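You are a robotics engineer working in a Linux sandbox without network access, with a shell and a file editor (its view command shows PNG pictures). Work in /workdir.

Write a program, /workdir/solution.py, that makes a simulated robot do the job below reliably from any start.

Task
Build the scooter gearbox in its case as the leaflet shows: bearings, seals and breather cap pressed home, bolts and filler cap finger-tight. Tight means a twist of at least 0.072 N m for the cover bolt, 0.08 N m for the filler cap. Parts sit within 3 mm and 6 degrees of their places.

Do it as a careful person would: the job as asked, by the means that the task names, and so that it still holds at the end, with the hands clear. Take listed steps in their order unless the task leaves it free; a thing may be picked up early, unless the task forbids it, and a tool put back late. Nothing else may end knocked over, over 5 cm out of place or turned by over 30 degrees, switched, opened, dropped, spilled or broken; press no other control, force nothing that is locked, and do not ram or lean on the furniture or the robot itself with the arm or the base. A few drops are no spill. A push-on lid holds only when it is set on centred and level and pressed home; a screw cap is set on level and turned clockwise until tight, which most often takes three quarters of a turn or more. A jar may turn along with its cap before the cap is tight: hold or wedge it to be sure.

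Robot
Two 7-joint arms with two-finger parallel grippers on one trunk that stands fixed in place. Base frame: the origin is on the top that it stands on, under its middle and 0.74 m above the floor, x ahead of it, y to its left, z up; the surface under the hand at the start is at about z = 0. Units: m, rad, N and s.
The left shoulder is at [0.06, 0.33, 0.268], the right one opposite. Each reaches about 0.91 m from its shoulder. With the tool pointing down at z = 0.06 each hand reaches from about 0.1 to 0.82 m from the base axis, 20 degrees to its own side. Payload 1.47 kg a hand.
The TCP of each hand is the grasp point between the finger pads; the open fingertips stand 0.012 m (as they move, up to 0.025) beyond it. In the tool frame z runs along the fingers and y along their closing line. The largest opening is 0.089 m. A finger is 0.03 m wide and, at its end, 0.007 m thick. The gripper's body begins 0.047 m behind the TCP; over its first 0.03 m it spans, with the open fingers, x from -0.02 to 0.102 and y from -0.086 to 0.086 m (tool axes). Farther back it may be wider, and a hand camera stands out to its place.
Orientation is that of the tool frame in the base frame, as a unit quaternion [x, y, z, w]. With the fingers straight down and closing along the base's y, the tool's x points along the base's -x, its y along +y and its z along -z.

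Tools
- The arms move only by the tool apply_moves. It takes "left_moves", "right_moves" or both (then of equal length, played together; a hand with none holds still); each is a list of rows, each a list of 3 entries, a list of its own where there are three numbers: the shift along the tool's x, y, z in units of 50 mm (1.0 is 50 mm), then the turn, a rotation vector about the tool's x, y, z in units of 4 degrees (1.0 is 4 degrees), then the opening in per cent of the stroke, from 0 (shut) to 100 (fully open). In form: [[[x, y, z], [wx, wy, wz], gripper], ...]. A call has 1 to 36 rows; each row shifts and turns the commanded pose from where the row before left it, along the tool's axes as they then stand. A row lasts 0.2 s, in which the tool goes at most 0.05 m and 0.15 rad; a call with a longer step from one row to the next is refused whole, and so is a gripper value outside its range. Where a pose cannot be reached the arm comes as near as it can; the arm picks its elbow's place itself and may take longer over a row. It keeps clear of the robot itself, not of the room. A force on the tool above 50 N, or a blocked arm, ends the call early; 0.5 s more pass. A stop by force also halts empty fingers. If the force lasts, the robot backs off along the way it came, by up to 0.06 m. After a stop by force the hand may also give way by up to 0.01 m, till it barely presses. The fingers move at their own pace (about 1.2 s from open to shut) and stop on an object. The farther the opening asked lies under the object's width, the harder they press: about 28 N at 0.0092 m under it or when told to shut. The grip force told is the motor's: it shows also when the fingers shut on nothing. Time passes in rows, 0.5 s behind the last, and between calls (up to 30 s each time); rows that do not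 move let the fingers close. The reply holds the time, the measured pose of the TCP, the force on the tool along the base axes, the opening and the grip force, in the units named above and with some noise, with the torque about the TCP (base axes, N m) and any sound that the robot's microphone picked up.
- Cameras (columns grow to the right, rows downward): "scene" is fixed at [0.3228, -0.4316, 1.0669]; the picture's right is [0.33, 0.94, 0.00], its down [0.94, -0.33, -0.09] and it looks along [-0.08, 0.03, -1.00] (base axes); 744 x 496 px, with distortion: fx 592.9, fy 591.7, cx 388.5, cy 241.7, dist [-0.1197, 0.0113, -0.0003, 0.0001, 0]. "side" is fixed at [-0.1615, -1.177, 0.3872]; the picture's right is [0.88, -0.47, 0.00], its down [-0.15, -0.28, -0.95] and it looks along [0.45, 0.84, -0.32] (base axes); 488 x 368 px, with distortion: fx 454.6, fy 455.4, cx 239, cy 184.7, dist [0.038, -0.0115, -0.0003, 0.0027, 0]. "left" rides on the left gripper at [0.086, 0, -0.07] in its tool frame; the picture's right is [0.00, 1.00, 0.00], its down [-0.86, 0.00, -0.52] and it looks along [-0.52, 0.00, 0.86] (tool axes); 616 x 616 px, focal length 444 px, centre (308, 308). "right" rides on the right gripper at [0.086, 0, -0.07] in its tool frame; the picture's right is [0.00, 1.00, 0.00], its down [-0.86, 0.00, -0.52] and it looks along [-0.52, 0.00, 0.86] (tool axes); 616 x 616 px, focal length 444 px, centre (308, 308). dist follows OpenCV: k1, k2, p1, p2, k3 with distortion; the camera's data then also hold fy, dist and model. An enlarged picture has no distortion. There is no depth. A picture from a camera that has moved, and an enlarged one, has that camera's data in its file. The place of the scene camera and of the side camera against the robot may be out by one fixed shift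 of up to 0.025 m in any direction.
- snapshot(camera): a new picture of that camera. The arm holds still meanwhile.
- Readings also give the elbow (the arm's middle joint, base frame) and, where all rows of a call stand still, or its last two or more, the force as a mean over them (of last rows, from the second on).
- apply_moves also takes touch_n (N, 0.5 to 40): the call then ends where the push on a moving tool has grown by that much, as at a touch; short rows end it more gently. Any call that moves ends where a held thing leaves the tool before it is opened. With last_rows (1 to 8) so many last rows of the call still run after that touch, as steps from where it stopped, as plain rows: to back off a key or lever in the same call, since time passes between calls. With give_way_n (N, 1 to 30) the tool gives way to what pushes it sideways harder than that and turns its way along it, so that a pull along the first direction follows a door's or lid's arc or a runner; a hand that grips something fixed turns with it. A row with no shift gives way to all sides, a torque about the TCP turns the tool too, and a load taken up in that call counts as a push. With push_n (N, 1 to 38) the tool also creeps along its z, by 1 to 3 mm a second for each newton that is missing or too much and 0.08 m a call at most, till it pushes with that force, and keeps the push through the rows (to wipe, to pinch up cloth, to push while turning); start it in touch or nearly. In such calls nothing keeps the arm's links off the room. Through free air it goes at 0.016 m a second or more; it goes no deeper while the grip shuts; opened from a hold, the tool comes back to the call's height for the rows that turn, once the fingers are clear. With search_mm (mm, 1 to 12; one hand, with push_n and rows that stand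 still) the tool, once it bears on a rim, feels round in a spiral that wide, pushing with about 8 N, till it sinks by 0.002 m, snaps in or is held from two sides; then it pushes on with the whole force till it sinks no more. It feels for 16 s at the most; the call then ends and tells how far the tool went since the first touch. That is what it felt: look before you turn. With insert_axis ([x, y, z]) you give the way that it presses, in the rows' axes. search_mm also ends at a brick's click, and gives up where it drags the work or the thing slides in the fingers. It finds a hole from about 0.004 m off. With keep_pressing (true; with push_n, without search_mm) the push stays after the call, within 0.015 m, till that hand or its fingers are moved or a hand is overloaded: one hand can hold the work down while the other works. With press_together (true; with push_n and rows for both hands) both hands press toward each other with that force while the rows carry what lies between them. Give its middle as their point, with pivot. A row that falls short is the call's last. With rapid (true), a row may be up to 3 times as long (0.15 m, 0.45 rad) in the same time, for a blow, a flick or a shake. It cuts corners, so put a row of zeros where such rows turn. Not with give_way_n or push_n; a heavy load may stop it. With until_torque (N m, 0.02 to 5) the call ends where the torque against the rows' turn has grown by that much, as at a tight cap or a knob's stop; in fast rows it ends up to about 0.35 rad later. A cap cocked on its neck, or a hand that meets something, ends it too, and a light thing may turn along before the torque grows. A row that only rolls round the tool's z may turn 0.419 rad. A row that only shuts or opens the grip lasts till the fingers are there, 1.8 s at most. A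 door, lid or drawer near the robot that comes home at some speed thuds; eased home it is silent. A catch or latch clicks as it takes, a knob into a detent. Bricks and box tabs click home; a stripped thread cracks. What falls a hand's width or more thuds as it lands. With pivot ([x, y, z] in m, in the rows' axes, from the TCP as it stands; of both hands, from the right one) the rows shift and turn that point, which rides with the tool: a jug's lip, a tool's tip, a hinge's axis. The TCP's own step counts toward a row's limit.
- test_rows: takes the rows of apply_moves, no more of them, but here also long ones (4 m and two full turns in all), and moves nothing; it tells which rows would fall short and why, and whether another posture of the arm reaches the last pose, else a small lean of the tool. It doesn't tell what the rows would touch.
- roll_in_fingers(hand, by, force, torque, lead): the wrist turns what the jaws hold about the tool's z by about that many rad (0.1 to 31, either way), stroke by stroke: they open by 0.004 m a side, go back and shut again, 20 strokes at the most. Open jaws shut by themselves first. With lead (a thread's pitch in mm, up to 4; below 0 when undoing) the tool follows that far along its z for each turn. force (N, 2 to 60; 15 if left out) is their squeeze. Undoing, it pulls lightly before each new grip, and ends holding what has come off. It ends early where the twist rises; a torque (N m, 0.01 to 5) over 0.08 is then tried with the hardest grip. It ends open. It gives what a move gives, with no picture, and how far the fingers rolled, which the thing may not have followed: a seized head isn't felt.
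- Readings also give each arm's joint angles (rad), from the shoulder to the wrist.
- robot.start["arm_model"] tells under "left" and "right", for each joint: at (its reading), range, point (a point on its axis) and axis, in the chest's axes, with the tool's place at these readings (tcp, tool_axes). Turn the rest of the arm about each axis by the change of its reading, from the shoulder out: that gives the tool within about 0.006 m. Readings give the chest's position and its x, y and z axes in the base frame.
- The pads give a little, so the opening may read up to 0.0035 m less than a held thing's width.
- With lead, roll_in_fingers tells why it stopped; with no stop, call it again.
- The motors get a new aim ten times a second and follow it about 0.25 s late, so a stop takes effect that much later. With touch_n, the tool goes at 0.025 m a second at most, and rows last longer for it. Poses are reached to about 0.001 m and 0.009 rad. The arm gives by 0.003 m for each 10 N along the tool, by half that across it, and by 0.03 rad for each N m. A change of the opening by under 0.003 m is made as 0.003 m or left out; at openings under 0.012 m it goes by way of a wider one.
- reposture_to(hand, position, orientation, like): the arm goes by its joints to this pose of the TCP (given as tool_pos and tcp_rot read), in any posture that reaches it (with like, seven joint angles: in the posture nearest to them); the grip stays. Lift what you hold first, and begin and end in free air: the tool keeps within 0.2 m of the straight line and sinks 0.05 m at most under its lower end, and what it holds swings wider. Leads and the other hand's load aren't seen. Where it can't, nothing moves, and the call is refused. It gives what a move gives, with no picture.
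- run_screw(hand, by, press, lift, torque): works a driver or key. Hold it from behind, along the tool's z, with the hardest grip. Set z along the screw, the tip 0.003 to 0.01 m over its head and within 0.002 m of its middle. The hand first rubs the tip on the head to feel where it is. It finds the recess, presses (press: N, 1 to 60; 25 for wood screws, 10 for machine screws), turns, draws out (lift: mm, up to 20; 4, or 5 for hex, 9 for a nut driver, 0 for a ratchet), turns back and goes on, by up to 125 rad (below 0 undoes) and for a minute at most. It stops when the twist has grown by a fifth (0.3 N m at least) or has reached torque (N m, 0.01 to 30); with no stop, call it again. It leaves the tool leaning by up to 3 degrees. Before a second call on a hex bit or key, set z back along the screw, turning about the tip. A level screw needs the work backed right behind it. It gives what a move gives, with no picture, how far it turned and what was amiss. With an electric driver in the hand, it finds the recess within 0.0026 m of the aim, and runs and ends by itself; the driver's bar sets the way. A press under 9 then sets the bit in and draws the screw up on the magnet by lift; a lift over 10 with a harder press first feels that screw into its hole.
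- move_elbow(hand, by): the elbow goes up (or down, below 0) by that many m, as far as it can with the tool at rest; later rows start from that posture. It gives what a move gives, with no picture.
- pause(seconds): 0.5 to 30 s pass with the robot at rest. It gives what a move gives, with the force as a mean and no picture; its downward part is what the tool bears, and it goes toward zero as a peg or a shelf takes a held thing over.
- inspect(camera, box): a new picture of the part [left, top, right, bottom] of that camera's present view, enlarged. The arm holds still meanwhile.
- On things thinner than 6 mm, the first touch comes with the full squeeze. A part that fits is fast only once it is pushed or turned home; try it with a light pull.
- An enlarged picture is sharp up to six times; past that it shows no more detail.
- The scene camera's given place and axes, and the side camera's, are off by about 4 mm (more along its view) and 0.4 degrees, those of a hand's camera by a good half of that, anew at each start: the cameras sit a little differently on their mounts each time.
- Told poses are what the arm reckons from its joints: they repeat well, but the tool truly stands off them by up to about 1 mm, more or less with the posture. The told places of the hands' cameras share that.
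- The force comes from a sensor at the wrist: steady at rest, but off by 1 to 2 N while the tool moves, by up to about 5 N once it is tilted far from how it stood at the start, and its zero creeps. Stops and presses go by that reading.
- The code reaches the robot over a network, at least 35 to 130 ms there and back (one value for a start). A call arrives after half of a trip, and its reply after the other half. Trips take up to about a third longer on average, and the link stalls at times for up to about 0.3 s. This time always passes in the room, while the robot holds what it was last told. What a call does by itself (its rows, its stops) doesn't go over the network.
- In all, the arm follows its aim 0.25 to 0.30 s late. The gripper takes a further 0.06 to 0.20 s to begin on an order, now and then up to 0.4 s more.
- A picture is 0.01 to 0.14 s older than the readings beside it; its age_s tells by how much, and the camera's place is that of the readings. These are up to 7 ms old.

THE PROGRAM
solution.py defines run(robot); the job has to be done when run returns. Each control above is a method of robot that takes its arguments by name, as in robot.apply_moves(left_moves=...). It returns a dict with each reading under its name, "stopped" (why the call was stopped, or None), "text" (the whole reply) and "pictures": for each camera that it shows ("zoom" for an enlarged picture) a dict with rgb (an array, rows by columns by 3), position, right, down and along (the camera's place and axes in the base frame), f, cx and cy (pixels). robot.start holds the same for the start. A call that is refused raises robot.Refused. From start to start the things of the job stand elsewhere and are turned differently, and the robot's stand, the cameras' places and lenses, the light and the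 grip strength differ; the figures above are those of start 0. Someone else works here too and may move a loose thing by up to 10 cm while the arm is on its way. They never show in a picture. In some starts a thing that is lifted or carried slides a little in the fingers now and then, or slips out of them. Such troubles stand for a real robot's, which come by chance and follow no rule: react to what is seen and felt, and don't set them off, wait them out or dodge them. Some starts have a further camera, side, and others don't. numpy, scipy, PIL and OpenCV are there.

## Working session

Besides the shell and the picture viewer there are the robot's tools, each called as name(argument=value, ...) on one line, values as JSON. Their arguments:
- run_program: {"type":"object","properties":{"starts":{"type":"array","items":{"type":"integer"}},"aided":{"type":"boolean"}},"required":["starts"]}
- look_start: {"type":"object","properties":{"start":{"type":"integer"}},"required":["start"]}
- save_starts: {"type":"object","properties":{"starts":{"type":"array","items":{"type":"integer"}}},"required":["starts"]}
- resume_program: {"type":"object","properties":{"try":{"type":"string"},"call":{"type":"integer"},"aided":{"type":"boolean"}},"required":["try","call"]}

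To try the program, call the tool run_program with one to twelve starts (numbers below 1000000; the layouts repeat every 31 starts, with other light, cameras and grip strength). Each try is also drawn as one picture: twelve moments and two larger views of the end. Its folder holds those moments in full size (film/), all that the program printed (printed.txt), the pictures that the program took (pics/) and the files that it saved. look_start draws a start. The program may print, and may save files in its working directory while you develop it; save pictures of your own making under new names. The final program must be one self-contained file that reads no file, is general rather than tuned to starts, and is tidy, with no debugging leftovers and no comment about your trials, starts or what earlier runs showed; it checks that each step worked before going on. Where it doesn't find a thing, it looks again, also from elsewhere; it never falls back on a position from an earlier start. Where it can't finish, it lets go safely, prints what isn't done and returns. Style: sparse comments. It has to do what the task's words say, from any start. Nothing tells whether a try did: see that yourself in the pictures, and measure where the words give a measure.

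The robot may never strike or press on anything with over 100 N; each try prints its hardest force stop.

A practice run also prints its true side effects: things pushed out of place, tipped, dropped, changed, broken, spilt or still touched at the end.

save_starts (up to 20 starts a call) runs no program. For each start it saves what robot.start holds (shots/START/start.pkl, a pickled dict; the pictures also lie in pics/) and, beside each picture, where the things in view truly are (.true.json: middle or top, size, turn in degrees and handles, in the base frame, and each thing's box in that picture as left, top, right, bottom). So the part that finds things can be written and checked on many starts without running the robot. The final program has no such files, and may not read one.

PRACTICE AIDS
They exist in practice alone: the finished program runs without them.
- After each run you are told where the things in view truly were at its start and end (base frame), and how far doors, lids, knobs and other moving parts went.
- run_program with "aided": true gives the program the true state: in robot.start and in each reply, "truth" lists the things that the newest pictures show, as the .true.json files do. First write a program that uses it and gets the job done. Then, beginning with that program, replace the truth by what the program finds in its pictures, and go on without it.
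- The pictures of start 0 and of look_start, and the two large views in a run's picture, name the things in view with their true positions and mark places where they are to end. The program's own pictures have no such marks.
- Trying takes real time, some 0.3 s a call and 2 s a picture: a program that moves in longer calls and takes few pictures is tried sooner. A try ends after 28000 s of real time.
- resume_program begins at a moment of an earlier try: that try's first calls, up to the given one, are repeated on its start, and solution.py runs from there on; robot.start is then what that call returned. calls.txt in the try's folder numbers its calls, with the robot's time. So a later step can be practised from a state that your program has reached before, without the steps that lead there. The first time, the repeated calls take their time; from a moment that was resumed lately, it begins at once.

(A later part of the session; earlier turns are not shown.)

```bash
cd /workdir && cat src/a_head.py src/b_parts.py src/c_vision.py
```

```text
"""Builds the scooter gearbox with the right hand, in the order of the leaflet.

Lengths are in mm and angles in rad. Poses are 4 x 4 matrices in the robot's base frame.
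"""
from contextlib import suppress
from dataclasses import dataclass, replace
from functools import cached_property, partial
from itertools import combinations, permutations, product

import cv2
import numpy as np
from scipy import ndimage
from scipy.optimize import least_squares
from scipy.spatial.transform import Rotation

DEG = np.pi / 180


class Trouble(Exception):
    """A step did not work this time."""


class GiveUp(Exception):
    """The job cannot go on."""


# Poses

def pose(xyz=(0, 0, 0), turn=(0, 0, 0)):
    matrix = np.eye(4)
    matrix[:3, :3] = Rotation.from_rotvec(turn).as_matrix()
    matrix[:3, 3] = xyz
    return matrix


def level(x, y, z, yaw=0.0):
    return pose((x, y, z), (0, 0, yaw))


def upright(x, y, z, yaw, pitch=0.0):
    """Tool pose with the fingers down; the camera looks towards the bearing yaw."""
    return level(x, y, z, yaw) @ pose(turn=(0, np.pi - pitch, 0))


def carry(matrix, points):
    return np.asarray(points, float) @ matrix[:3, :3].T + matrix[:3, 3]


def inverse(matrix):
    return np.linalg.inv(matrix)


def turn_of(matrix):
    return Rotation.from_matrix(matrix[:3, :3]).as_rotvec()


def yaw_of(matrix):
    return np.arctan2(-matrix[0, 1], matrix[1, 1])


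def tilt_of(matrix):
    return np.arccos(min(1.0, abs(matrix[2, 2])))


def wrap(angle, period=2 * np.pi):
    return (angle + period / 2) % period - period / 2


def distance(a, b):
    return float(np.hypot(a[0] - b[0], a[1] - b[1]))


# Shapes. An edge point is x, y, z, its outward normal, and the side from which it shows (0: any, 1: near, -1: far).

def circle(radius, z, x=0.0, y=0.0, side=0):
    angles = np.linspace(0, 2 * np.pi, int(np.clip(5 * radius, 24, 80)), endpoint=False)
    c, s = np.cos(angles), np.sin(angles)
    return np.c_[x + radius * c, y + radius * s, z + 0 * c, c, s, side + 0 * c]


def rings(z, *radii):
    return np.vstack([circle(radius, z) for radius in radii])


def moved(edges, by):
    return np.c_[carry(by, edges[:, :3]), edges[:, 3:5] @ by[:2, :2].T, edges[:, 5]]


def repeated(edges, count):
    return np.vstack([moved(edges, level(0, 0, 0, 2 * np.pi * i / count)) for i in range(count)])


def straight(x, y_from, y_to, z):
    return np.linspace((x, y_from, z, 1, 0, 0), (x, y_to, z, 1, 0, 0), 8)


# The case, its gasket and its cover share one plan, with x towards the output shaft.
INPUT, COUNTER, OUTPUT = (-57.8, 0.0), (-7.6, 0.0), (46.6, 0.0)
BOLT_HOLES = ((87.55, 45.47), (-87.55, -35.33), (87.55, -45.47), (-87.55, 35.33))
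DOWEL_HOLES = ((-17.87, 58.3), (44.5, -61.25))
NIPPLE, FILLER_HOLE = (6.35, 34.13), (8.4, -34.14)
CAVITY = ((INPUT, 33.05), (COUNTER, 46.1), (OUTPUT, 48.05))
WALL, LUG = 6.15, 11.13


def beyond_cavity(points):
    angles = np.linspace(0, 2 * np.pi, 180, endpoint=False)
    normals = np.c_[np.cos(angles), np.sin(angles)]
    support = np.max([normals @ centre + radius for centre, radius in CAVITY], 0)
    return (np.asarray(points)[..., :2] @ normals.T - support).max(-1)


def contour(grown, z):
    """The cavity's outline, grown outwards."""
    corners = np.vstack([circle(radius + grown, 0, *centre)[:, :2] for centre, radius in CAVITY])
    hull = cv2.convexHull(corners.astype(np.float32))[:, 0].astype(float)
    loop = np.vstack([hull, hull[:1]])
    run = np.r_[0, np.cumsum(np.linalg.norm(np.diff(loop, axis=0), axis=1))]
    at = np.arange(0, run[-1], 2.5)
    x, y = (np.interp(at, run, loop[:, i]) for i in (0, 1))
    normal = np.c_[np.roll(y, -1) - np.roll(y, 1), np.roll(x, 1) - np.roll(x, -1)]
    return np.c_[x, y, z + 0 * x, normal / np.linalg.norm(normal, axis=1, keepdims=True), 0 * x]


def flange(z, bolt_radius, dowel_radius, hollow):
    outer = contour(WALL, z)
    edges = [contour(0, z)] if hollow else []
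    for centre in BOLT_HOLES + DOWEL_HOLES:
        lug = circle(LUG, z, *centre)
        outer = outer[np.linalg.norm(outer[:, :2] - centre, axis=1) > LUG + 1]
        edges += [lug[beyond_cavity(lug) > WALL + 1],
                  circle(bolt_radius if centre in BOLT_HOLES else dowel_radius, z, *centre)]
    return np.vstack(edges + [outer])


# Tints as log(red / green) and log(green / blue) with their spreads, then brightness against the surroundings.
TINTS = {
    "table": (0.24, 0.26, 0.10, 0.20, 0.0, 9.0),
    "wood": (0.23, 0.35, 0.13, 0.20, 0.0, 9.0),
    "grey": (0.04, 0.02, 0.12, 0.18, 0.0, 9.0),
    "bright": (0.04, 0.03, 0.13, 0.20, 0.9, 9.0),
    "dark": (0.03, 0.0, 0.12, 0.18, 0.0, 0.95),
    "hole": (0.17, 0.14, 0.18, 0.24, 0.0, 1.0),
    "blue": (-0.32, -0.42, 0.25, 0.25, 0.0, 9.0),
    "red": (0.78, 0.10, 0.22, 0.15, 0.0, 9.0),
    "brown": (0.47, 0.17, 0.12, 0.13, 0.0, 9.0),
    "orange": (0.57, 0.64, 0.20, 0.36, 0.0, 9.0),
    "yellow": (0.18, 0.64, 0.16, 0.20, 0.0, 9.0),
    "green": (-0.34, 0.27, 0.20, 0.20, 0.0, 9.0),
}


@dataclass(frozen=True, eq=False)
class Kind:
    """A kind of part; its frame lies in the middle of its top face.

    It is searched for by its rims and by the tints at its probes, and measured by its edges, which repeat
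    with the period. It lies raised above the table if it comes on a stand. The search ignores finer detail.
    """
    name: str
    height: float
    radius: float
    rims: np.ndarray
    probes: tuple
    edges: np.ndarray
    period: float = 0.0
    raised: float = 0.0
    detail: float = 0.2

    @property
    def top(self):
        return self.height + self.raised


def ring_part(name, height, radius, radii, *probes):
    probes = [(tint, circle(at, 0)) for tint, at in probes] + [("table", circle(radius + 5, -height / 2))]
    return Kind(name, height, radius, rings(0, *radii), tuple(probes), rings(0, *radii))


def shaft(name, height, radius, face, *steps):
    probes = (("bright", circle(3.0, 0)), ("grey", circle(radius - 2, 24 - height, side=1)),
              ("wood", circle(17, 10 - height, side=1)))
    edges = np.vstack([circle(face, 0)] + [circle(*step, side=1) for step in steps])
    return Kind(name, height, radius, circle(face, 0), probes, edges, raised=6)


def gear(name, height, radius, hub, recess, hole, raised):
    probes = (("grey", circle(hub[-1] - 2.5, 0)), ("grey", circle(recess[0] + 2, recess[1])))
    edges = np.vstack([rings(0, *hub), repeated(circle(*hole), 6)])
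    return Kind(name, height, radius, np.vstack([rings(0, *hub), circle(*recess)]), probes, edges, 60 * DEG, raised)


def flange_part(name, height, holes, hollow, tint, raised=0.0, more=np.zeros((0, 6))):
    edges = flange(0, *holes, hollow)
    return Kind(name, height, 105, edges, ((tint, contour(3, 0)),), np.vstack([edges, more]), 360 * DEG, raised)


LARGE_BEARING = ring_part("large bearing", 12, 20, (9.16, 11.16, 17.34, 19.06), ("dark", 14.2), ("bright", 10.2))
MEDIUM_BEARING = ring_part("medium bearing", 11, 17.5, (8.16, 10.16, 14.86, 16.58), ("blue", 12.5))
SMALL_BEARING = ring_part("small bearing", 10, 16, (6.7, 8.66, 13.38, 15.04), ("red", 11))
DOWEL = ring_part("dowel", 18, 6, (3.94, 5.14), ("bright", 4.6), ("hole", 1.5))
OUTPUT_SEAL = ring_part("output seal", 9, 16, (8.6, 15.24), ("dark", 10.2), ("dark", 13.5))
INPUT_SEAL = ring_part("input seal", 9, 13, (7.76, 12.12), ("brown", 10))
BREATHER = replace(ring_part("breather cap", 15, 7.5, (5.5,), ("dark", 1.5), ("dark", 4.6)),
                   rims=np.vstack([circle(5.5, 0), circle(7.5, -2)]),
                   edges=np.vstack([circle(5.5, 0), circle(7.5, -2), circle(7.5, -15, side=1)]))
FLUTE = np.array([(12.52, 0, 0, 1, 0, 0), (11.13, 1.96, 0, 0.985, 0.174, 0),
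                  (11.85, 1.13, 0, 0.62, 0.78, 0), (11.85, -1.13, 0, 0.62, -0.78, 0)])
FILLER = replace(ring_part("filler cap", 21, 12.5, (11.9,), ("orange", 3), ("orange", 9)),
                 edges=repeated(FLUTE, 18), period=20 * DEG, detail=0.9)
OUTPUT_SHAFT = shaft("output shaft", 92, 12, 6.22, (9.73, -68.85), (11.97, -68.85), (11.97, -83.7))
INPUT_SHAFT = shaft("input shaft", 82, 10.5, 5.54, (7.35, -57))
COUNTERSHAFT = gear("countershaft", 52, 39, (5.52,), (31.9, -31), (4.95, -33.45, 21.97), 6)
FINAL_GEAR = gear("final gear", 22, 43, (9.87, 15.02), (34.85, -10), (5.93, -12.55, 24.95), 0)
WASHER = Kind("thrust washer", 2, 13, rings(0, 7.7, 13), (("yellow", circle(10.3, 0)), ("hole", circle(3, 0))),
              rings(0, 7.7, 13), raised=14)
RAILS = repeated(np.vstack([straight(x, side * 13, side * 19, -2) for x in (7, 11.2) for side in (1, -1)]), 2)
BOLT = Kind("bolt", 36, 8.5, circle(6.8, 0), (("yellow", circle(4, 0)), ("yellow", circle(7, -9))),
            np.vstack([repeated(straight(6.07, -2.6, 2.6, 0), 6), circle(8.47, -9.34, side=1),
                       circle(8.47, -10.26, side=1), circle(3.8, -33.6, side=1)]), 60 * DEG)
CASE = flange_part("case", 63.7, (4.0, 5.97), True, "grey")
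GASKET = flange_part("gasket", 1.2, (4.57, 6.37), True, "green", 12)
COVER = flange_part("cover", 6, (4.4, 6.2), False, "grey", more=np.vstack(
    [circle(radius, 12, *centre) for centre, radii in ((INPUT, (13.17, 18.1)), (OUTPUT, (16.19, 21.12)))
     for radius in radii] + [circle(6.08, 3, *FILLER_HOLE)]))


# Vision

LENS = np.array([86.0, 0.0, -70.0])
LENS_AXES = np.array([[0, -0.8546, -0.5193], [1, 0, 0], [0, -0.5193, 0.8546]])
FOCAL, PIXELS = 444.0, 616


def sample(image, uv):
    uv = uv.astype(np.float32)
    return cv2.remap(image, uv[..., 0], uv[..., 1], cv2.INTER_LINEAR, borderMode=cv2.BORDER_REPLICATE)


def gradients(image, blur):
    """Slopes of each colour channel as parts of the local brightness."""
    image = image.astype(np.float32)
    light = 8 * (cv2.GaussianBlur(image.mean(2), (0, 0), 3)[..., None] + 25)
    cv2.GaussianBlur(image, (0, 0), blur, dst=image)
    return cv2.Sobel(image, cv2.CV_32F, 1, 0) / light, cv2.Sobel(image, cv2.CV_32F, 0, 1) / light


def edge_directions(image, blur):
    """The doubled angle of the edge at each pixel, as a vector that is shorter where the edge is faint."""
    gx, gy = gradients(image, blur)
    xx, yy, xy = (np.einsum("ijk,ijk->ij", a, b) for a, b in ((gx, gx), (gy, gy), (gx, gy)))
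    return np.dstack([xx - yy, 2 * xy]) / (np.hypot(xx - yy, 2 * xy)[..., None] + (0.0175 / blur) ** 2)


def doubled(normals):
    x, y = normals.T
    return np.c_[x * x - y * y, 2 * x * y]


class View:
    """A picture of the hand camera. The mount, shared by all views, corrects the camera's told place."""

    def __init__(self, picture, tool, mount):
        self.rgb = np.ascontiguousarray(picture["rgb"])
        axes = np.stack([picture[k] for k in ("right", "down", "along")], 1)
        self.told = pose(1000 * np.asarray(picture["position"]), turn_of(axes))
        self.f = picture["f"]
        self.centre = np.array([picture["cx"], picture["cy"]]) - 0.5
        self.tool = tool
        self.mount = mount
        self.smooth = cv2.GaussianBlur(self.rgb, (0, 0), 0.7)

    @cached_property
    def slopes(self):
        return gradients(self.rgb, 1.0)

    @property
    def camera(self):
        return self.told @ self.mount

    def project(self, points):
        local = carry(inverse(self.camera), points)
        return self.centre + self.f * local[..., :2] / np.maximum(local[..., 2:], 1.0)

    def shows(self, uv, margin=3):
        return (uv > margin).all(-1) & (uv < np.array(self.rgb.shape[1::-1]) - 1 - margin).all(-1)

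    def grain(self, point):
        """Size of a pixel at a point."""
        return carry(inverse(self.camera), point)[2] / self.f

    def foot(self, height):
        """Where the middle of the picture meets a level plane."""
        camera = self.camera
        ray = camera[:3, :3] @ np.r_[(np.array(self.rgb.shape[1::-1]) / 2 - self.centre) / self.f, 1]
        return camera[:3, 3] + ray * (height - camera[2, 3]) / ray[2]

    def sighted(self, edges, place):
        """The edge points that can show in this picture: places, outward normals and pixels."""
        points = carry(place, edges[:, :3])
        outward = edges[:, 3:5] @ place[:3, :2].T
        uv = self.project(points)
        sight = self.camera[:3, 3] - points
        facing = (outward * sight).sum(1) / np.linalg.norm(sight, axis=1)
        seen = self.shows(uv) & ((edges[:, 5] == 0) | (facing * edges[:, 5] > 0.08))
        return points[seen], outward[seen], uv[seen]

    def across(self, points, tangents):
        """The normals of edges in the picture."""
        along = self.project(points + 0.1 * tangents) - self.project(points)
        return along[:, ::-1] * (1, -1) / np.linalg.norm(along, axis=1, keepdims=True)

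    def colours(self, probe, place):
        uv = self.sighted(probe, place)[2]
        return sample(self.smooth, uv[None])[0] + 2.0 if len(uv) else np.zeros((0, 3))

    def tinted(self, kind, place):
        """How well the colours at a place suit a kind of part, from 0 to 1."""
        around = self.colours(circle(kind.radius + 5, -kind.height / 2), place)
        light = np.median(around.mean(1)) if len(around) else self.smooth.mean()
        shares = []
        for tint, probe in kind.probes:
            colours = self.colours(probe, place)
            if len(colours) < 4:
                return 0.0
            a, b, spread_a, spread_b, darkest, brightest = TINTS[tint]
            off = (np.log(colours[:, :2] / colours[:, 1:]) - (a, b)) / (spread_a, spread_b)
            lit = colours.mean(1) / light
            shares.append(np.mean((lit > darkest) * (lit < brightest) / (1 + (off ** 2).sum(1) ** 3)))
        return float(np.prod(np.clip(np.array(shares) / 0.7, 0, 1)))

    def match(self, edges, place, reach):
        """For each edge point in sight: its place, its normal in the picture, how far off the nearest edge is."""
        points, outward, uv = self.sighted(edges, place)
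        if not len(points):
            return points, uv, np.zeros(0), np.zeros(0)
        normal = self.across(points, np.cross(place[:3, 2], outward))
        window = max(1.5, reach / self.grain(points.mean(0)))
        steps = np.arange(-np.ceil(window + 1), np.ceil(window + 1) + 0.1, 0.5)
        probes = uv[:, None] + steps[:, None] * normal[:, None]
        gx, gy = (sample(slope, probes) for slope in self.slopes)
        nx, ny = normal.T[:, :, None, None]
        across = np.linalg.norm(gx * nx + gy * ny, axis=2)
        askew = np.linalg.norm(gy * nx - gx * ny, axis=2)
        before, here, after = across[:, :-2], across[:, 1:-1], across[:, 2:]
        peak = (here > before) & (here >= after) & (here > 0.012) & (here > 2 * askew[:, 1:-1])
        merit = peak * np.sqrt(here) * np.exp(-(steps[1:-1] / window) ** 2)
        pick = np.arange(len(points)), merit.argmax(1)
        a, b, c = before[pick], here[pick], after[pick]
        offset = steps[1:-1][pick[1]] + 0.25 * (a - c) / np.minimum(a - 2 * b + c, -1e-9)
        found = merit[pick] > 0
        return points, normal, np.where(found, offset, 0), found * b / (b + 0.02)


class Plan:
    """A view redrawn on the xy plane of a frame, with the directions of its edges."""

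    def __init__(self, view, frame, half, step):
        self.frame, self.step = frame, step
        self.middle = int(half / step)
        corner = inverse(view.camera) @ self.frame_at((0, 0))
        lens = np.array([(view.f, 0, view.centre[0]), (0, view.f, view.centre[1]), (0, 0, 1)])
        warp = partial(cv2.warpPerspective, M=lens @ corner[:3, (0, 1, 3)] * (step, step, 1),
                       dsize=(2 * self.middle + 1,) * 2, flags=cv2.WARP_INVERSE_MAP | cv2.INTER_LINEAR)
        self.valid = warp(np.pad(np.ones(np.subtract(view.rgb.shape[:2], 8), np.uint8), 4))
        coarse = step / view.grain(frame[:3, 3])
        source = cv2.GaussianBlur(view.rgb, (0, 0), coarse / 2) if coarse > 1.3 else view.rgb
        self.directions = edge_directions(warp(source, borderMode=cv2.BORDER_REPLICATE), 0.7) * self.valid[..., None]

    def response(self, edges):
        """How well the edges fit, from 0 to 1, with their origin at each cell."""
        cells = edges[:, :2] / self.step
        half = int(abs(cells).max()) + 2
        kernel = np.zeros((2 * half + 1, 2 * half + 1, 2), np.float32)
        column, row = (np.round(cells).astype(int) + half).T
        np.add.at(kernel, (row, column), doubled(edges[:, 3:5]) / len(edges))
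        return sum(cv2.filter2D(self.directions[..., i].copy(), -1, kernel[..., i].copy(), borderType=cv2.BORDER_CONSTANT)
                   for i in (0, 1))

    def agreement(self, edges):
        """How well edges given in the plan's frame fit, from 0 to 1."""
        column, row = np.clip(np.round(edges[:, :2] / self.step).astype(int) + self.middle, 0, 2 * self.middle).T
        fits = self.directions[row, column] * doubled(edges[:, 3:5])
        return float(fits.sum() / max(self.valid[row, column].sum(), 0.6 * len(edges)))

    def peaks(self, score, least, apart, count):
        tops = (score > least) & (score == ndimage.maximum_filter(score, 2 * int(apart / self.step) + 1))
        cells = np.argwhere(tops)[np.argsort(-score[tops])[:count]]
        return [(float(score[tuple(cell)]), tuple(cell)) for cell in cells]

    def frame_at(self, cell):
        return self.frame @ level((cell[1] - self.middle) * self.step, (cell[0] - self.middle) * self.step, 0)


def best_turn(view, edges, place, period):
    """Turns a pose about its axis to where the edges fit best; gives how well they do, and the pose."""
    count = int(period * np.linalg.norm(edges[:, :2], axis=1).max()) + 3
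    places = [place @ level(0, 0, 0, period * i / count) for i in range(count)]
    return max(((float(np.mean([0, *view.match(edges, turned, 0.7)[3]])), turned) for turned in places),
               key=lambda entry: entry[0])


def search_round(view, kind, centre, half):
    """Likely poses of a round part whose top lies on the xy plane of the frame centre."""
    step = max(0.7 * view.grain(centre[:3, 3]), half / 350, kind.detail)
    heights = np.unique(kind.rims[:, 2])
    plans = [Plan(view, centre @ level(0, 0, z), half + kind.radius, step) for z in heights]
    scores = np.mean([plan.response(kind.rims[kind.rims[:, 2] == z]) for plan, z in zip(plans, heights)], 0)
    return [(score, plans[-1].frame_at(cell)) for score, cell in plans[-1].peaks(scores, 0.3, min(half / 10, 4), 80)]


def search_flange(view, kind, centre, half):
    """Likely poses of the case, gasket or cover, from pairs of holes."""
    plan = Plan(view, centre, half + kind.radius, 0.7)
    lugs = np.max([plan.response(circle(radius, 0)) for radius in (4.2, 6.1)], 0) + plan.response(circle(LUG, 0))
    found = [(cell[1] - plan.middle + 1j * (cell[0] - plan.middle)) * plan.step for _, cell in plan.peaks(lugs, 0.7, 8, 20)]
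    holes = [complex(*hole) for hole in BOLT_HOLES + DOWEL_HOLES]
    guesses = []
    for (p, q), (a, b) in product(combinations(found, 2), permutations(holes, 2)):
        if abs(abs(q - p) / abs(b - a) - 1) < 0.04:
            yaw = np.angle((q - p) / (b - a))
            origin = (p + q - (a + b) * np.exp(1j * yaw)) / 2
            guesses.append(centre @ level(origin.real, origin.imag, 0, yaw))
    guesses.sort(key=lambda guess: -plan.agreement(moved(kind.rims, inverse(centre) @ guess)))
    fitted = [fit([view], kind.edges, guess, (3, 3, 4, 0.01, 0.01, 0.03), (3, 1.5)) for guess in guesses[:2]]
    return [(share, place) for place, share in fitted]


def search(view, kind, centre=None, half=190):
    """The poses at which a part shows in a view, by shape and tint, with scores from 0 to 1, the best first."""
    centre = level(*view.foot(kind.top)) if centre is None else centre
    guesses = (search_flange if kind.period > np.pi else search_round)(view, kind, centre, half)
    if 30 * DEG < kind.period < np.pi:
        guesses = [best_turn(view, kind.edges, place, kind.period) for _, place in guesses if view.tinted(kind, place) > 0.4]
    scored = [(score * view.tinted(kind, place), place) for score, place in guesses]
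    return sorted((entry for entry in scored if entry[0] > 0.3), key=lambda entry: -entry[0])


def measure(view, kind, centre, half, spread):
    """The pose of a part that is expected near centre, by shape alone, and the share of its edges that show."""
    guesses = [place for _, place in (search_flange if kind.period > np.pi else search_round)(view, kind, centre, half)[:4]]
    if 0 < kind.period < np.pi:
        guesses = [best_turn(view, kind.edges, place, kind.period)[1] for place in guesses]
    return max((fit([view], kind.edges, guess, spread) for guess in guesses + [centre]), key=lambda entry: entry[1])


def search_about(view, kind, place, pivot, spread):
    """Likely poses of a part that has shifted along and turned about the axes of a pivot by up to about spread."""
    points, outward, _ = view.sighted(kind.edges, place)
    few = slice(None, None, len(points) // 250 + 1)
    expected = doubled(view.across(points[few], np.cross(place[:3, 2], outward[few])))
    arms = carry(inverse(pivot), points[few])
    random = np.random.default_rng(0)
    best = np.zeros((12, 6))
    for scale, blur in ((1, 1), (0.4, 0.8), (0.2, 0.55), (0.08, 0.35)):
        field = edge_directions(view.rgb, max(0.8, blur * max(0.35, kind.radius / 70) / view.grain(place[:3, 3])))
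        changes = best[:, None] + scale * np.asarray(spread) * random.normal(size=(len(best), 400, 6))
        changes[:, 0] = best
        scores = []
        for family in changes:
            shifted = arms @ Rotation.from_rotvec(family[:, 3:]).as_matrix().mT + family[:, None, :3]
            uv = view.project(carry(pivot, shifted))
            fits = (sample(field, uv) * expected).sum(2) * view.shows(uv)
            scores.append(fits.mean(1) - 0.003 * ((family / spread) ** 2).sum(1))
        best = changes[np.arange(len(best)), np.argmax(scores, 1)]
    order = np.argsort(-np.max(scores, 1))
    return [pivot @ pose(change[:3], change[3:]) @ inverse(pivot) @ place for change in best[order[:5]]]


def fit(views, edges, start, spread, reaches=(1.0, 0.5, 0.25), mount_spread=None):
    """Moves a thing's edges onto those in the views; gives its pose and the share of edges that were found.

    spread tells how far the pose may be from start: along, then about, the thing's own axes.
    With mount_spread the camera's mount is fitted as well; its turns are about the tool's axes.
    """
    spreads = np.r_[spread, mount_spread if mount_spread is not None else []]
    mount = views[0].mount
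    first_mount = mount.copy()
    change = np.zeros(len(spreads))
    place = start
    for reach in np.repeat(reaches, 3):
        rows, targets, hits = [np.diag(1 / spreads)], [-change / spreads], []
        for view in views:
            points, normal, offset, weight = view.match(edges, place, reach)
            camera = view.camera
            local = carry(inverse(camera), points)
            grain = local[:, 2] / view.f
            pull = np.c_[normal, -(normal * local[:, :2]).sum(1) / local[:, 2]]
            world = pull @ camera[:3, :3].T
            slope = np.c_[world @ start[:3, :3], np.cross(points - place[:3, 3], world) @ start[:3, :3]]
            if mount_spread is not None:
                slope = np.c_[slope, -pull, -np.cross(local, pull) @ LENS_AXES.T]
            miss = offset * grain
            noise = np.maximum(0.06, 0.5 * grain)
            trust = np.sqrt(weight / (1 + (miss / np.maximum(0.5 * reach, 0.6 * grain)) ** 2) ** 2) / noise
            rows.append(slope * trust[:, None])
            targets.append(miss * trust)
            hits.append((weight > 0) & (abs(miss) < np.maximum(0.15, 0.9 * grain)))
        change += np.linalg.lstsq(np.vstack(rows), np.concatenate(targets), rcond=None)[0]
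        place = start @ pose(change[:3], change[3:6])
        if mount_spread is not None:
            mount[:] = first_mount @ pose(change[6:9], change[9:] @ LENS_AXES)
    hits = np.concatenate(hits)
    return place, float(hits.sum() / max(len(hits), 20))
```

```bash
cd /workdir && cat src/d_hand.py src/e_bench.py
```

```text
# The arm

STROKE = 88.8
SHOULDER = np.array([60.0, -330.0, 268.0])
FLIPPING_PLACE = upright(260, -430, 250, 90 * DEG)
GIVE = np.array([0.14, 0.14, 0.3])  # mm for each N


def tip_reach(opening):
    """How far the fingertips stand beyond the TCP."""
    return float(np.interp(opening, (0, 13, 27, 40, 53, 71, 89), (24.2, 24.8, 24.8, 24.0, 22.5, 18.2, 12.1)))


def bearing_of(point):
    return np.arctan2(point[1] - SHOULDER[1], point[0] - SHOULDER[0])


def cramped(point):
    """Whether the elbow would have to fold past its end for the TCP to reach a point, unless the wrist is flipped."""
    return bool(np.hypot(distance(point, SHOULDER) - 76, point[2] + 247 - SHOULDER[2]) < 146)


def wrist_angle(point, yaw, flipped):
    return wrap(bearing_of(point) + (0.75 if flipped else np.pi) - yaw)


def off_the_base(tool):
    """A pose moved out from the arm's base so far that the hand can turn freely."""
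    out = tool[:2, 3] - SHOULDER[:2]
    return pose((*out * max(215 / np.linalg.norm(out) - 1, 0), 0)) @ tool


def between(start, end, step):
    """Poses along a straight line, one for each row."""
    shift, turn = end[:3, 3] - start[:3, 3], turn_of(inverse(start) @ end)
    count = int(max(np.linalg.norm(shift) / step, np.linalg.norm(turn) / 0.14)) + 1
    return [pose(shift * i / count) @ start @ pose(turn=turn * i / count) for i in range(1, count + 1)]


class Arm:
    def __init__(self, start, side):
        self.model = model = start["arm_model"][side]
        self.chest = pose(1000 * np.asarray(start["chest position"]))
        self.tool = pose(1000 * np.asarray(model["tcp"]), turn_of(np.transpose(model["tool_axes"])))
        self.limits = np.transpose(model["range"])[:, :6] + [[0.05], [-0.05]]

    def forward(self, joints):
        chain = self.chest
        for at, point, axis, angle in zip(self.model["at"], self.model["point"], self.model["axis"], joints):
            pivot = 1000 * np.asarray(point)
            chain = chain @ pose(pivot, np.asarray(axis) * (angle - at)) @ pose(-pivot)
        return chain @ self.tool

    def posture(self, tool, flipped):
        """Joint angles for a tool pose, with the elbow up."""
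        seed = np.array([0.8, -0.5, -0.6, 2.5, 2.7, -1] if flipped else [0, -0.5, 0, 2.5, 0, 1])
        seed[0] += bearing_of(tool[:3, 3])

        def misfit(joints):
            error = inverse(tool) @ self.forward([*joints, 0])
            return np.r_[error[:3, 3], 200 * (error[:3, 2] - (0, 0, 1)), (joints - seed) * (0.3, 0.3, 3, 0.3, 6, 0.3)]

        joints = least_squares(misfit, seed, bounds=self.limits, ftol=1e-3).x
        return np.r_[joints, yaw_of(inverse(self.forward([*joints, 0])) @ tool)]


class Hand:
    def __init__(self, robot, side):
        self.robot, self.side = robot, side
        self.reply = robot.start
        self.asked = STROKE
        self.arm = Arm(robot.start, side) if 'arm_model' in robot.start else dev_arm(side)
        self.mount = np.eye(4)
        self.lens = None
        self.aim = self.pose
        self.holds = 0.0
        self.snapped = False

    def reading(self, name):
        return np.asarray(self.reply[f"{self.side}_{name}"], float)

    @property
    def pose(self):
        return pose(1000 * self.reading("tool_pos"), Rotation.from_quat(self.reading("tcp_rot")).as_rotvec())

    @property
    def xyz(self):
        return self.pose[:3, 3]

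    @property
    def opening(self):
        return 1000 * float(self.reading("opening"))

    @property
    def tips(self):
        """Height of the fingertips."""
        return self.xyz[2] - tip_reach(self.opening)

    @property
    def force(self):
        return self.reading("force")

    @property
    def twist(self):
        return float(self.reading("torque")[2])

    @property
    def flipped(self):
        return bool(abs(self.reading("joint angles")[4]) > np.pi / 2)

    def use(self, control, **arguments):
        """Calls a control; gives the reason if it was stopped."""
        self.reply = getattr(self.robot, control)(**arguments)
        self.snapped |= any(line.startswith("heard") and "snap" in line for line in self.reply["text"].splitlines())
        if self.opening < self.holds - 4:
            self.aim, self.holds = self.pose, 0.0
            raise Trouble("the part slipped out of the fingers")
        return self.reply["stopped"]

    def follow(self, path, **options):
        """Takes the commanded pose through a list of poses, one for each row."""
        grip = float(np.clip(100 * self.asked / STROKE, 0, 100))
        for first in range(0, len(path), 36):
            poses = [self.aim] + list(path[first:first + 36])
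            steps = [inverse(a) @ b for a, b in zip(poses, poses[1:])]
            rows = [[list(np.round(step[:3, 3] / 50, 6)), list(np.round(turn_of(step) / (4 * DEG), 6)), grip]
                    for step in steps]
            stopped = self.use("apply_moves", **{f"{self.side}_moves": rows}, **options)
            self.aim = poses[-1]
            if stopped or "push_n" in options:
                self.aim = min(poses, key=lambda p: np.linalg.norm(p[:3, 3] - self.xyz)
                               + 50 * np.linalg.norm(turn_of(inverse(p) @ self.pose))).copy()
                self.aim[2, 3] = self.xyz[2] - GIVE[2] * self.force[2] * ("push_n" in options)
            error = inverse(self.aim) @ self.pose
            dbg("err", self.xyz - self.aim[:3, 3], self.aim[:3, :3] @ turn_of(error) / DEG)
            if np.linalg.norm(self.force) < 3 and np.linalg.norm([*error[:3, 3], *(100 * turn_of(error))]) > 2.5:
                self.aim = self.pose
            if stopped:
                return stopped
        return None

    def stay(self, rows, **options):
        return self.follow([self.aim] * rows, **options)

    def line(self, target, step=40.0, rest=0, **options):
        return self.follow(between(self.aim, target, step) + [target] * rest, **options)

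    def sweep(self, target, height):
        """Goes up to a height, round the arm's base and down to a pose, keeping the arm's posture."""
        start, end = (pose((0, 0, max(height - tool[2, 3], 0))) @ tool for tool in (self.aim, target))
        first, last = off_the_base(start), off_the_base(end)
        swing = wrap(bearing_of(last[:3, 3]) - bearing_of(first[:3, 3]))
        wrist = self.reading("joint angles")[6]
        turn = swing + wrist - wrap(wrist + swing - yaw_of(last) + yaw_of(first))
        lean = turn_of(inverse(level(0, 0, 0, turn) @ first) @ last)
        radii = [distance(tool[:3, 3], SHOULDER) for tool in (first, last)]
        corners = [self.aim, start, first]
        length = np.hypot(max(radii) * swing, radii[1] - radii[0])
        for share in np.linspace(0, 1, int(max(length / 42, abs(turn) / 0.13)) + 2)[1:]:
            corner = level(0, 0, 0, share * turn) @ first @ pose(turn=share * lean)
            radius, z = (np.interp(share, (0, 1), ends) for ends in (radii, (first[2, 3], last[2, 3])))
            corner[:3, 3] = carry(level(*SHOULDER[:2], z, bearing_of(first[:3, 3]) + share * swing), (radius, 0, 0))
            corners.append(corner)
        corners += [end, target]
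        path = [tool for a, b in zip(corners, corners[1:]) if not np.allclose(a, b, atol=1e-3) for tool in between(a, b, 45)]
        return self.follow(path + [target])

    def shift(self, x=0.0, y=0.0, z=0.0, **options):
        return self.line(pose((x, y, z)) @ self.aim, **options)

    def rise_to(self, height, **options):
        if self.aim[2, 3] < height - 1:
            return self.shift(z=height - self.aim[2, 3], **options)
        return None

    def grip(self, opening):
        self.asked, self.holds = opening, 0.0
        self.stay(2)

    def roll(self, by, lead):
        """Screws clockwise, stroke by stroke; gives how far, and whether the twist rose."""
        self.holds = 0.0
        stopped = self.use("roll_in_fingers", hand=self.side, by=by, force=15, torque=0.1, lead=lead)
        self.aim, self.asked = self.pose, self.opening
        return float(self.reply["fingers rolled"]), bool(stopped)

    def bear_down(self, force):
        """Builds up a straight push, cancelling the side force that the arm's give brings."""
        for _ in range(8):
            wanting = force - self.force[2]
            if wanting < 1.5 or self.shift(*GIVE * (*self.force[:2], -min(wanting + 1, 13)), step=1.5):
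                break

    def ease(self):
        """Takes the strain off the tool without moving it."""
        if np.linalg.norm(self.aim[:3, 3] - self.xyz) > 1.2:
            self.line(pose(self.xyz - self.aim[:3, 3]) @ self.aim, step=3)

    def swing(self, target, flipped):
        """Goes through free air by the joints, in stages if the robot finds no way in one."""
        for stages in (1, 4, 8):
            try:
                way = np.linspace(self.reading("joint angles"), self.arm.posture(target, flipped), stages + 1)[1:]
                for tool, joints in zip([*map(self.arm.forward, way[:-1]), target], way):
                    stopped = self.use("reposture_to", hand=self.side, position=list(tool[:3, 3] / 1000),
                                       orientation=list(Rotation.from_matrix(tool[:3, :3]).as_quat()), like=list(joints))
                    self.aim = self.pose if stopped else tool
                    if stopped:
                        raise Trouble("the arm met something on its way")
                return
            except self.robot.Refused:
                continue
        self.line(target)

    def travel(self, target, flipped=False):
        if distance(self.xyz, SHOULDER) < 210:
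            self.line(off_the_base(self.aim))
        if flipped != self.flipped:
            self.swing(FLIPPING_PLACE, self.flipped)
            self.swing(FLIPPING_PLACE, flipped)
        self.swing(off_the_base(target), flipped)
        if distance(target[:3, 3], SHOULDER) < 215:
            self.line(target)

    def view(self, box=None):
        """Takes a picture. Once the lens's place on the hand is known, the picture is tied to the last reading."""
        if box is None:
            picture = self.robot.snapshot(camera=self.side)["pictures"][self.side]
        else:
            picture = self.robot.inspect(camera=self.side, box=[int(v) for v in box])["pictures"]["zoom"]
        view = View(picture, self.pose, self.mount)
        if self.lens is not None:
            view.told = self.pose @ self.lens
        return view

    def view_of(self, points, margin):
        """An enlarged picture that takes in the points and a margin round them."""
        local = (carry(inverse(self.pose), np.atleast_2d(points)) - LENS) @ LENS_AXES
        depth = np.maximum(local[:, 2:], 20)
        uv = PIXELS / 2 + FOCAL * local[:, :2] / depth
        low, high = (uv - FOCAL * margin / depth).min(0), (uv + FOCAL * margin / depth).max(0)
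        size = int(np.clip((high - low).max(), PIXELS / 6 + 1, PIXELS))
        left, top = np.clip((low + high - size) / 2, 0, PIXELS - size).astype(int)
        return self.view((left, top, left + size, top + size))


# The table

KIT = {CASE: 1, COVER: 1, GASKET: 1, FINAL_GEAR: 1, COUNTERSHAFT: 1, LARGE_BEARING: 1, MEDIUM_BEARING: 1,
       SMALL_BEARING: 1, OUTPUT_SEAL: 1, INPUT_SEAL: 1, FILLER: 1, WASHER: 1, BOLT: 4, DOWEL: 2, BREATHER: 1,
       OUTPUT_SHAFT: 1, INPUT_SHAFT: 1}
OUTLOOKS = ((100, -680, 0), (255, -690, 0), (410, -670, 0), (410, -410, 15), (320, -420, 90), (400, -160, 110),
            (170, -150, 180))
TRAVEL_HEIGHT = 240.0


def outline(kind, place, top):
    """Discs (x, y, radius, top) that cover a thing."""
    discs = [(0, 0, kind.radius)]
    if kind.period > np.pi:
        discs = [(*centre, LUG) for centre in BOLT_HOLES + DOWEL_HOLES]
        discs += [(*centre, radius + WALL) for centre, radius in CAVITY]
    return np.array([(*carry(place, (x, y, 0))[:2], radius, top) for x, y, radius in discs])


def room(tool, opening, discs):
    """The narrowest gap between the gripper and the discs that reach up to it."""
    x, y = np.abs(carry(inverse(tool), np.c_[discs[:, :2], 0 * discs[:, 0]])[:, None, :2] - [(0, 0), (60, 0)]).T
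    tips = tool[2, 3] - tip_reach(opening)
    half = opening / 2
    gaps = [np.hypot(np.maximum(x[part] - depth, 0), np.maximum(y[part] - width, 0)) - discs[:, 2]
            + 2 * np.maximum(tips + height - discs[:, 3], 0)
            for part, depth, width, height in ((0, 15, half + 7, 0), (0, 11, half + 14, 8), (0, 20, half + 24, 38),
                                               (0, 20, half + 42, 48), (1, 42, 50, 68), (0, 45, 60, 95))]
    return float(np.min(gaps))


class Bench:
    """Keeps track of where the case and the loose parts are."""

    def __init__(self, hand):
        self.hand = hand
        self.case = None
        self.layer = (CASE, CASE.top)
        self.built_up = CASE.top
        self.wanted = dict(KIT)
        self.loose = []

    def go_over(self, tool, flipped=False):
        """Goes to a pose from above."""
        hand = self.hand
        turn = wrap(yaw_of(hand.pose) - yaw_of(tool))
        if distance(hand.xyz, tool[:3, 3]) > 40 or abs(turn) > 0.2 or flipped != hand.flipped:
            hand.rise_to(TRAVEL_HEIGHT)
            hand.travel(pose((0, 0, max(TRAVEL_HEIGHT - tool[2, 3], 0))) @ tool, flipped)
        else:
            hand.rise_to(tool[2, 3])
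        hand.line(tool, rest=1)

    def overlook(self, x, y, yaw, kinds):
        """What shows from an outlook: the kind, score and pose of each part, and the point it was seen from."""
        tool = upright(0, 0, 0, yaw, -15 * DEG)
        lens = np.array([x - 35 * np.cos(yaw), y - 35 * np.sin(yaw), 350])
        self.go_over(pose(lens - carry(tool, LENS)) @ tool)
        for left in (0, 226):
            view = self.hand.view((left, 0, left + 390, 390))
            for kind in kinds:
                for score, place in search(view, kind):
                    if score > 0.45 and place[1, 3] < 10:
                        if kind is WASHER:
                            place = best_turn(view, RAILS, place, np.pi)[1]
                        yield kind, score, level(*place[:2, 3], kind.top, yaw_of(place)), lens

    def behind_case(self, point, eye):
        sight = [eye + (point - eye) * (eye[2] - z) / (eye[2] - point[2]) for z in (point[2], max(point[2], 70))]
        return self.case is not None and beyond_cavity(carry(inverse(self.case), sight)).min() < WALL

    def taken(self, point, radius):
        """Whether a known thing lies at a point."""
        discs = np.vstack([outline(*thing, 0) for thing in self.loose] + [(0, 1e3, 0, 0)])
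        return (np.linalg.norm(discs[:, :2] - point[:2], axis=1) < discs[:, 2] + min(radius, 20) - 3).any()

    def places(self, kind):
        return [place for other, place in self.loose if other is kind]

    def forget(self, place):
        self.loose = [thing for thing in self.loose if thing[1] is not place]

    def survey(self, shift=0.0):
        """Finds all loose parts anew, the larger and clearer ones first."""
        self.loose = [thing for thing in self.loose if thing[0] is CASE]
        kinds = [kind for kind in KIT if len(self.places(kind)) < self.wanted[kind]]
        found = [entry for x, y, yaw in OUTLOOKS for entry in self.overlook(x + shift, y + shift, yaw * DEG, kinds)]
        for kind, _, place, eye in sorted(found, key=lambda entry: (kinds.index(entry[0]), -entry[1])):
            point = place[:3, 3]
            if (len(self.places(kind)) < self.wanted[kind] and not self.behind_case(point, eye)
                    and not self.taken(point, kind.radius)):
                self.loose.append((kind, place))
                if kind is CASE:
                    self.case = place
        dbg("missing", [(kind.name, self.wanted[kind] - len(self.places(kind))) for kind in KIT if len(self.places(kind)) < self.wanted[kind]])

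    def calibrate(self):
        """Finds the camera's true place on the hand by turning the wrist over the case."""
        hand, (x, y, _) = self.hand, self.where(CASE)[:3, 3]
        hand.mount[:] = np.eye(4)
        yaws = bearing_of((x, y)) + np.array([45, 135, 225, 315]) * DEG
        self.go_over(upright(x, y, 235, yaws[0]))
        views = []
        for height, yaw in zip([235] * 4 + [130] * 4, [*yaws, *yaws[::-1]]):
            hand.line(upright(x, y, height, yaw), rest=1)
            views.append(hand.view())
        places = [place for view in views[:4] for _, place in search(view, CASE, level(x, y, CASE.top), 30)[:1]]
        if len(places) < 4:
            raise Trouble("the case does not show from all sides")
        case = level(*np.mean(places, 0)[:2, 3], CASE.top, yaw_of(places[0]))
        offsets = [(case - place)[:3, 3] @ view.camera[:3, :3] for view, place in zip(views, places)]
        hand.mount[:] = hand.mount @ pose(np.mean(offsets, 0))
        for count, reaches in ((4, (3, 2, 1, 0.5)), (8, (1.5, 1, 0.6))):
            case, share = fit(views[:count], CASE.edges, case, (5, 5, 0.01, 0.005, 0.005, 0.03), reaches,
                              (3, 3, 5, 0.01, 0.01, 1e-6))
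        dbg("calibrated", share, hand.mount[:3, 3], turn_of(hand.mount) / DEG)
        if share < 0.6:
            raise Trouble("the views of the case disagree")
        self.case = case
        lens = np.mean([inverse(view.tool) @ view.told for view in views], 0)
        hand.lens = pose(lens[:3, 3], turn_of(lens))

    def where(self, kind):
        """The last known pose of a loose part; looks round again if there is none."""
        for shift in (0, 50, -50):
            if self.places(kind):
                break
            self.survey(shift)
        if not self.places(kind):
            raise GiveUp(f"the {kind.name} is nowhere to be seen")
        return self.places(kind)[0]

    def obstacles(self, apart_from):
        """Discs for all that stands round a place; the leaflet is taken to stand close behind the parts."""
        discs = [outline(kind, place, kind.top) for kind, place in self.loose if place is not apart_from]
        discs += [[(*carry(self.case, (*centre, 0))[:2], 9, self.built_up) for centre in (INPUT, OUTPUT)]]
        back = max(apart_from[0, 3] + 40, self.case[0, 3] + 235)
        discs += [[(back + 1000 + 0.3 * z, apart_from[1, 3], 1000, z + 20) for z in range(0, 200, 20)]]
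        return np.vstack(discs + [(*SHOULDER[:2], 70, 300)])
```

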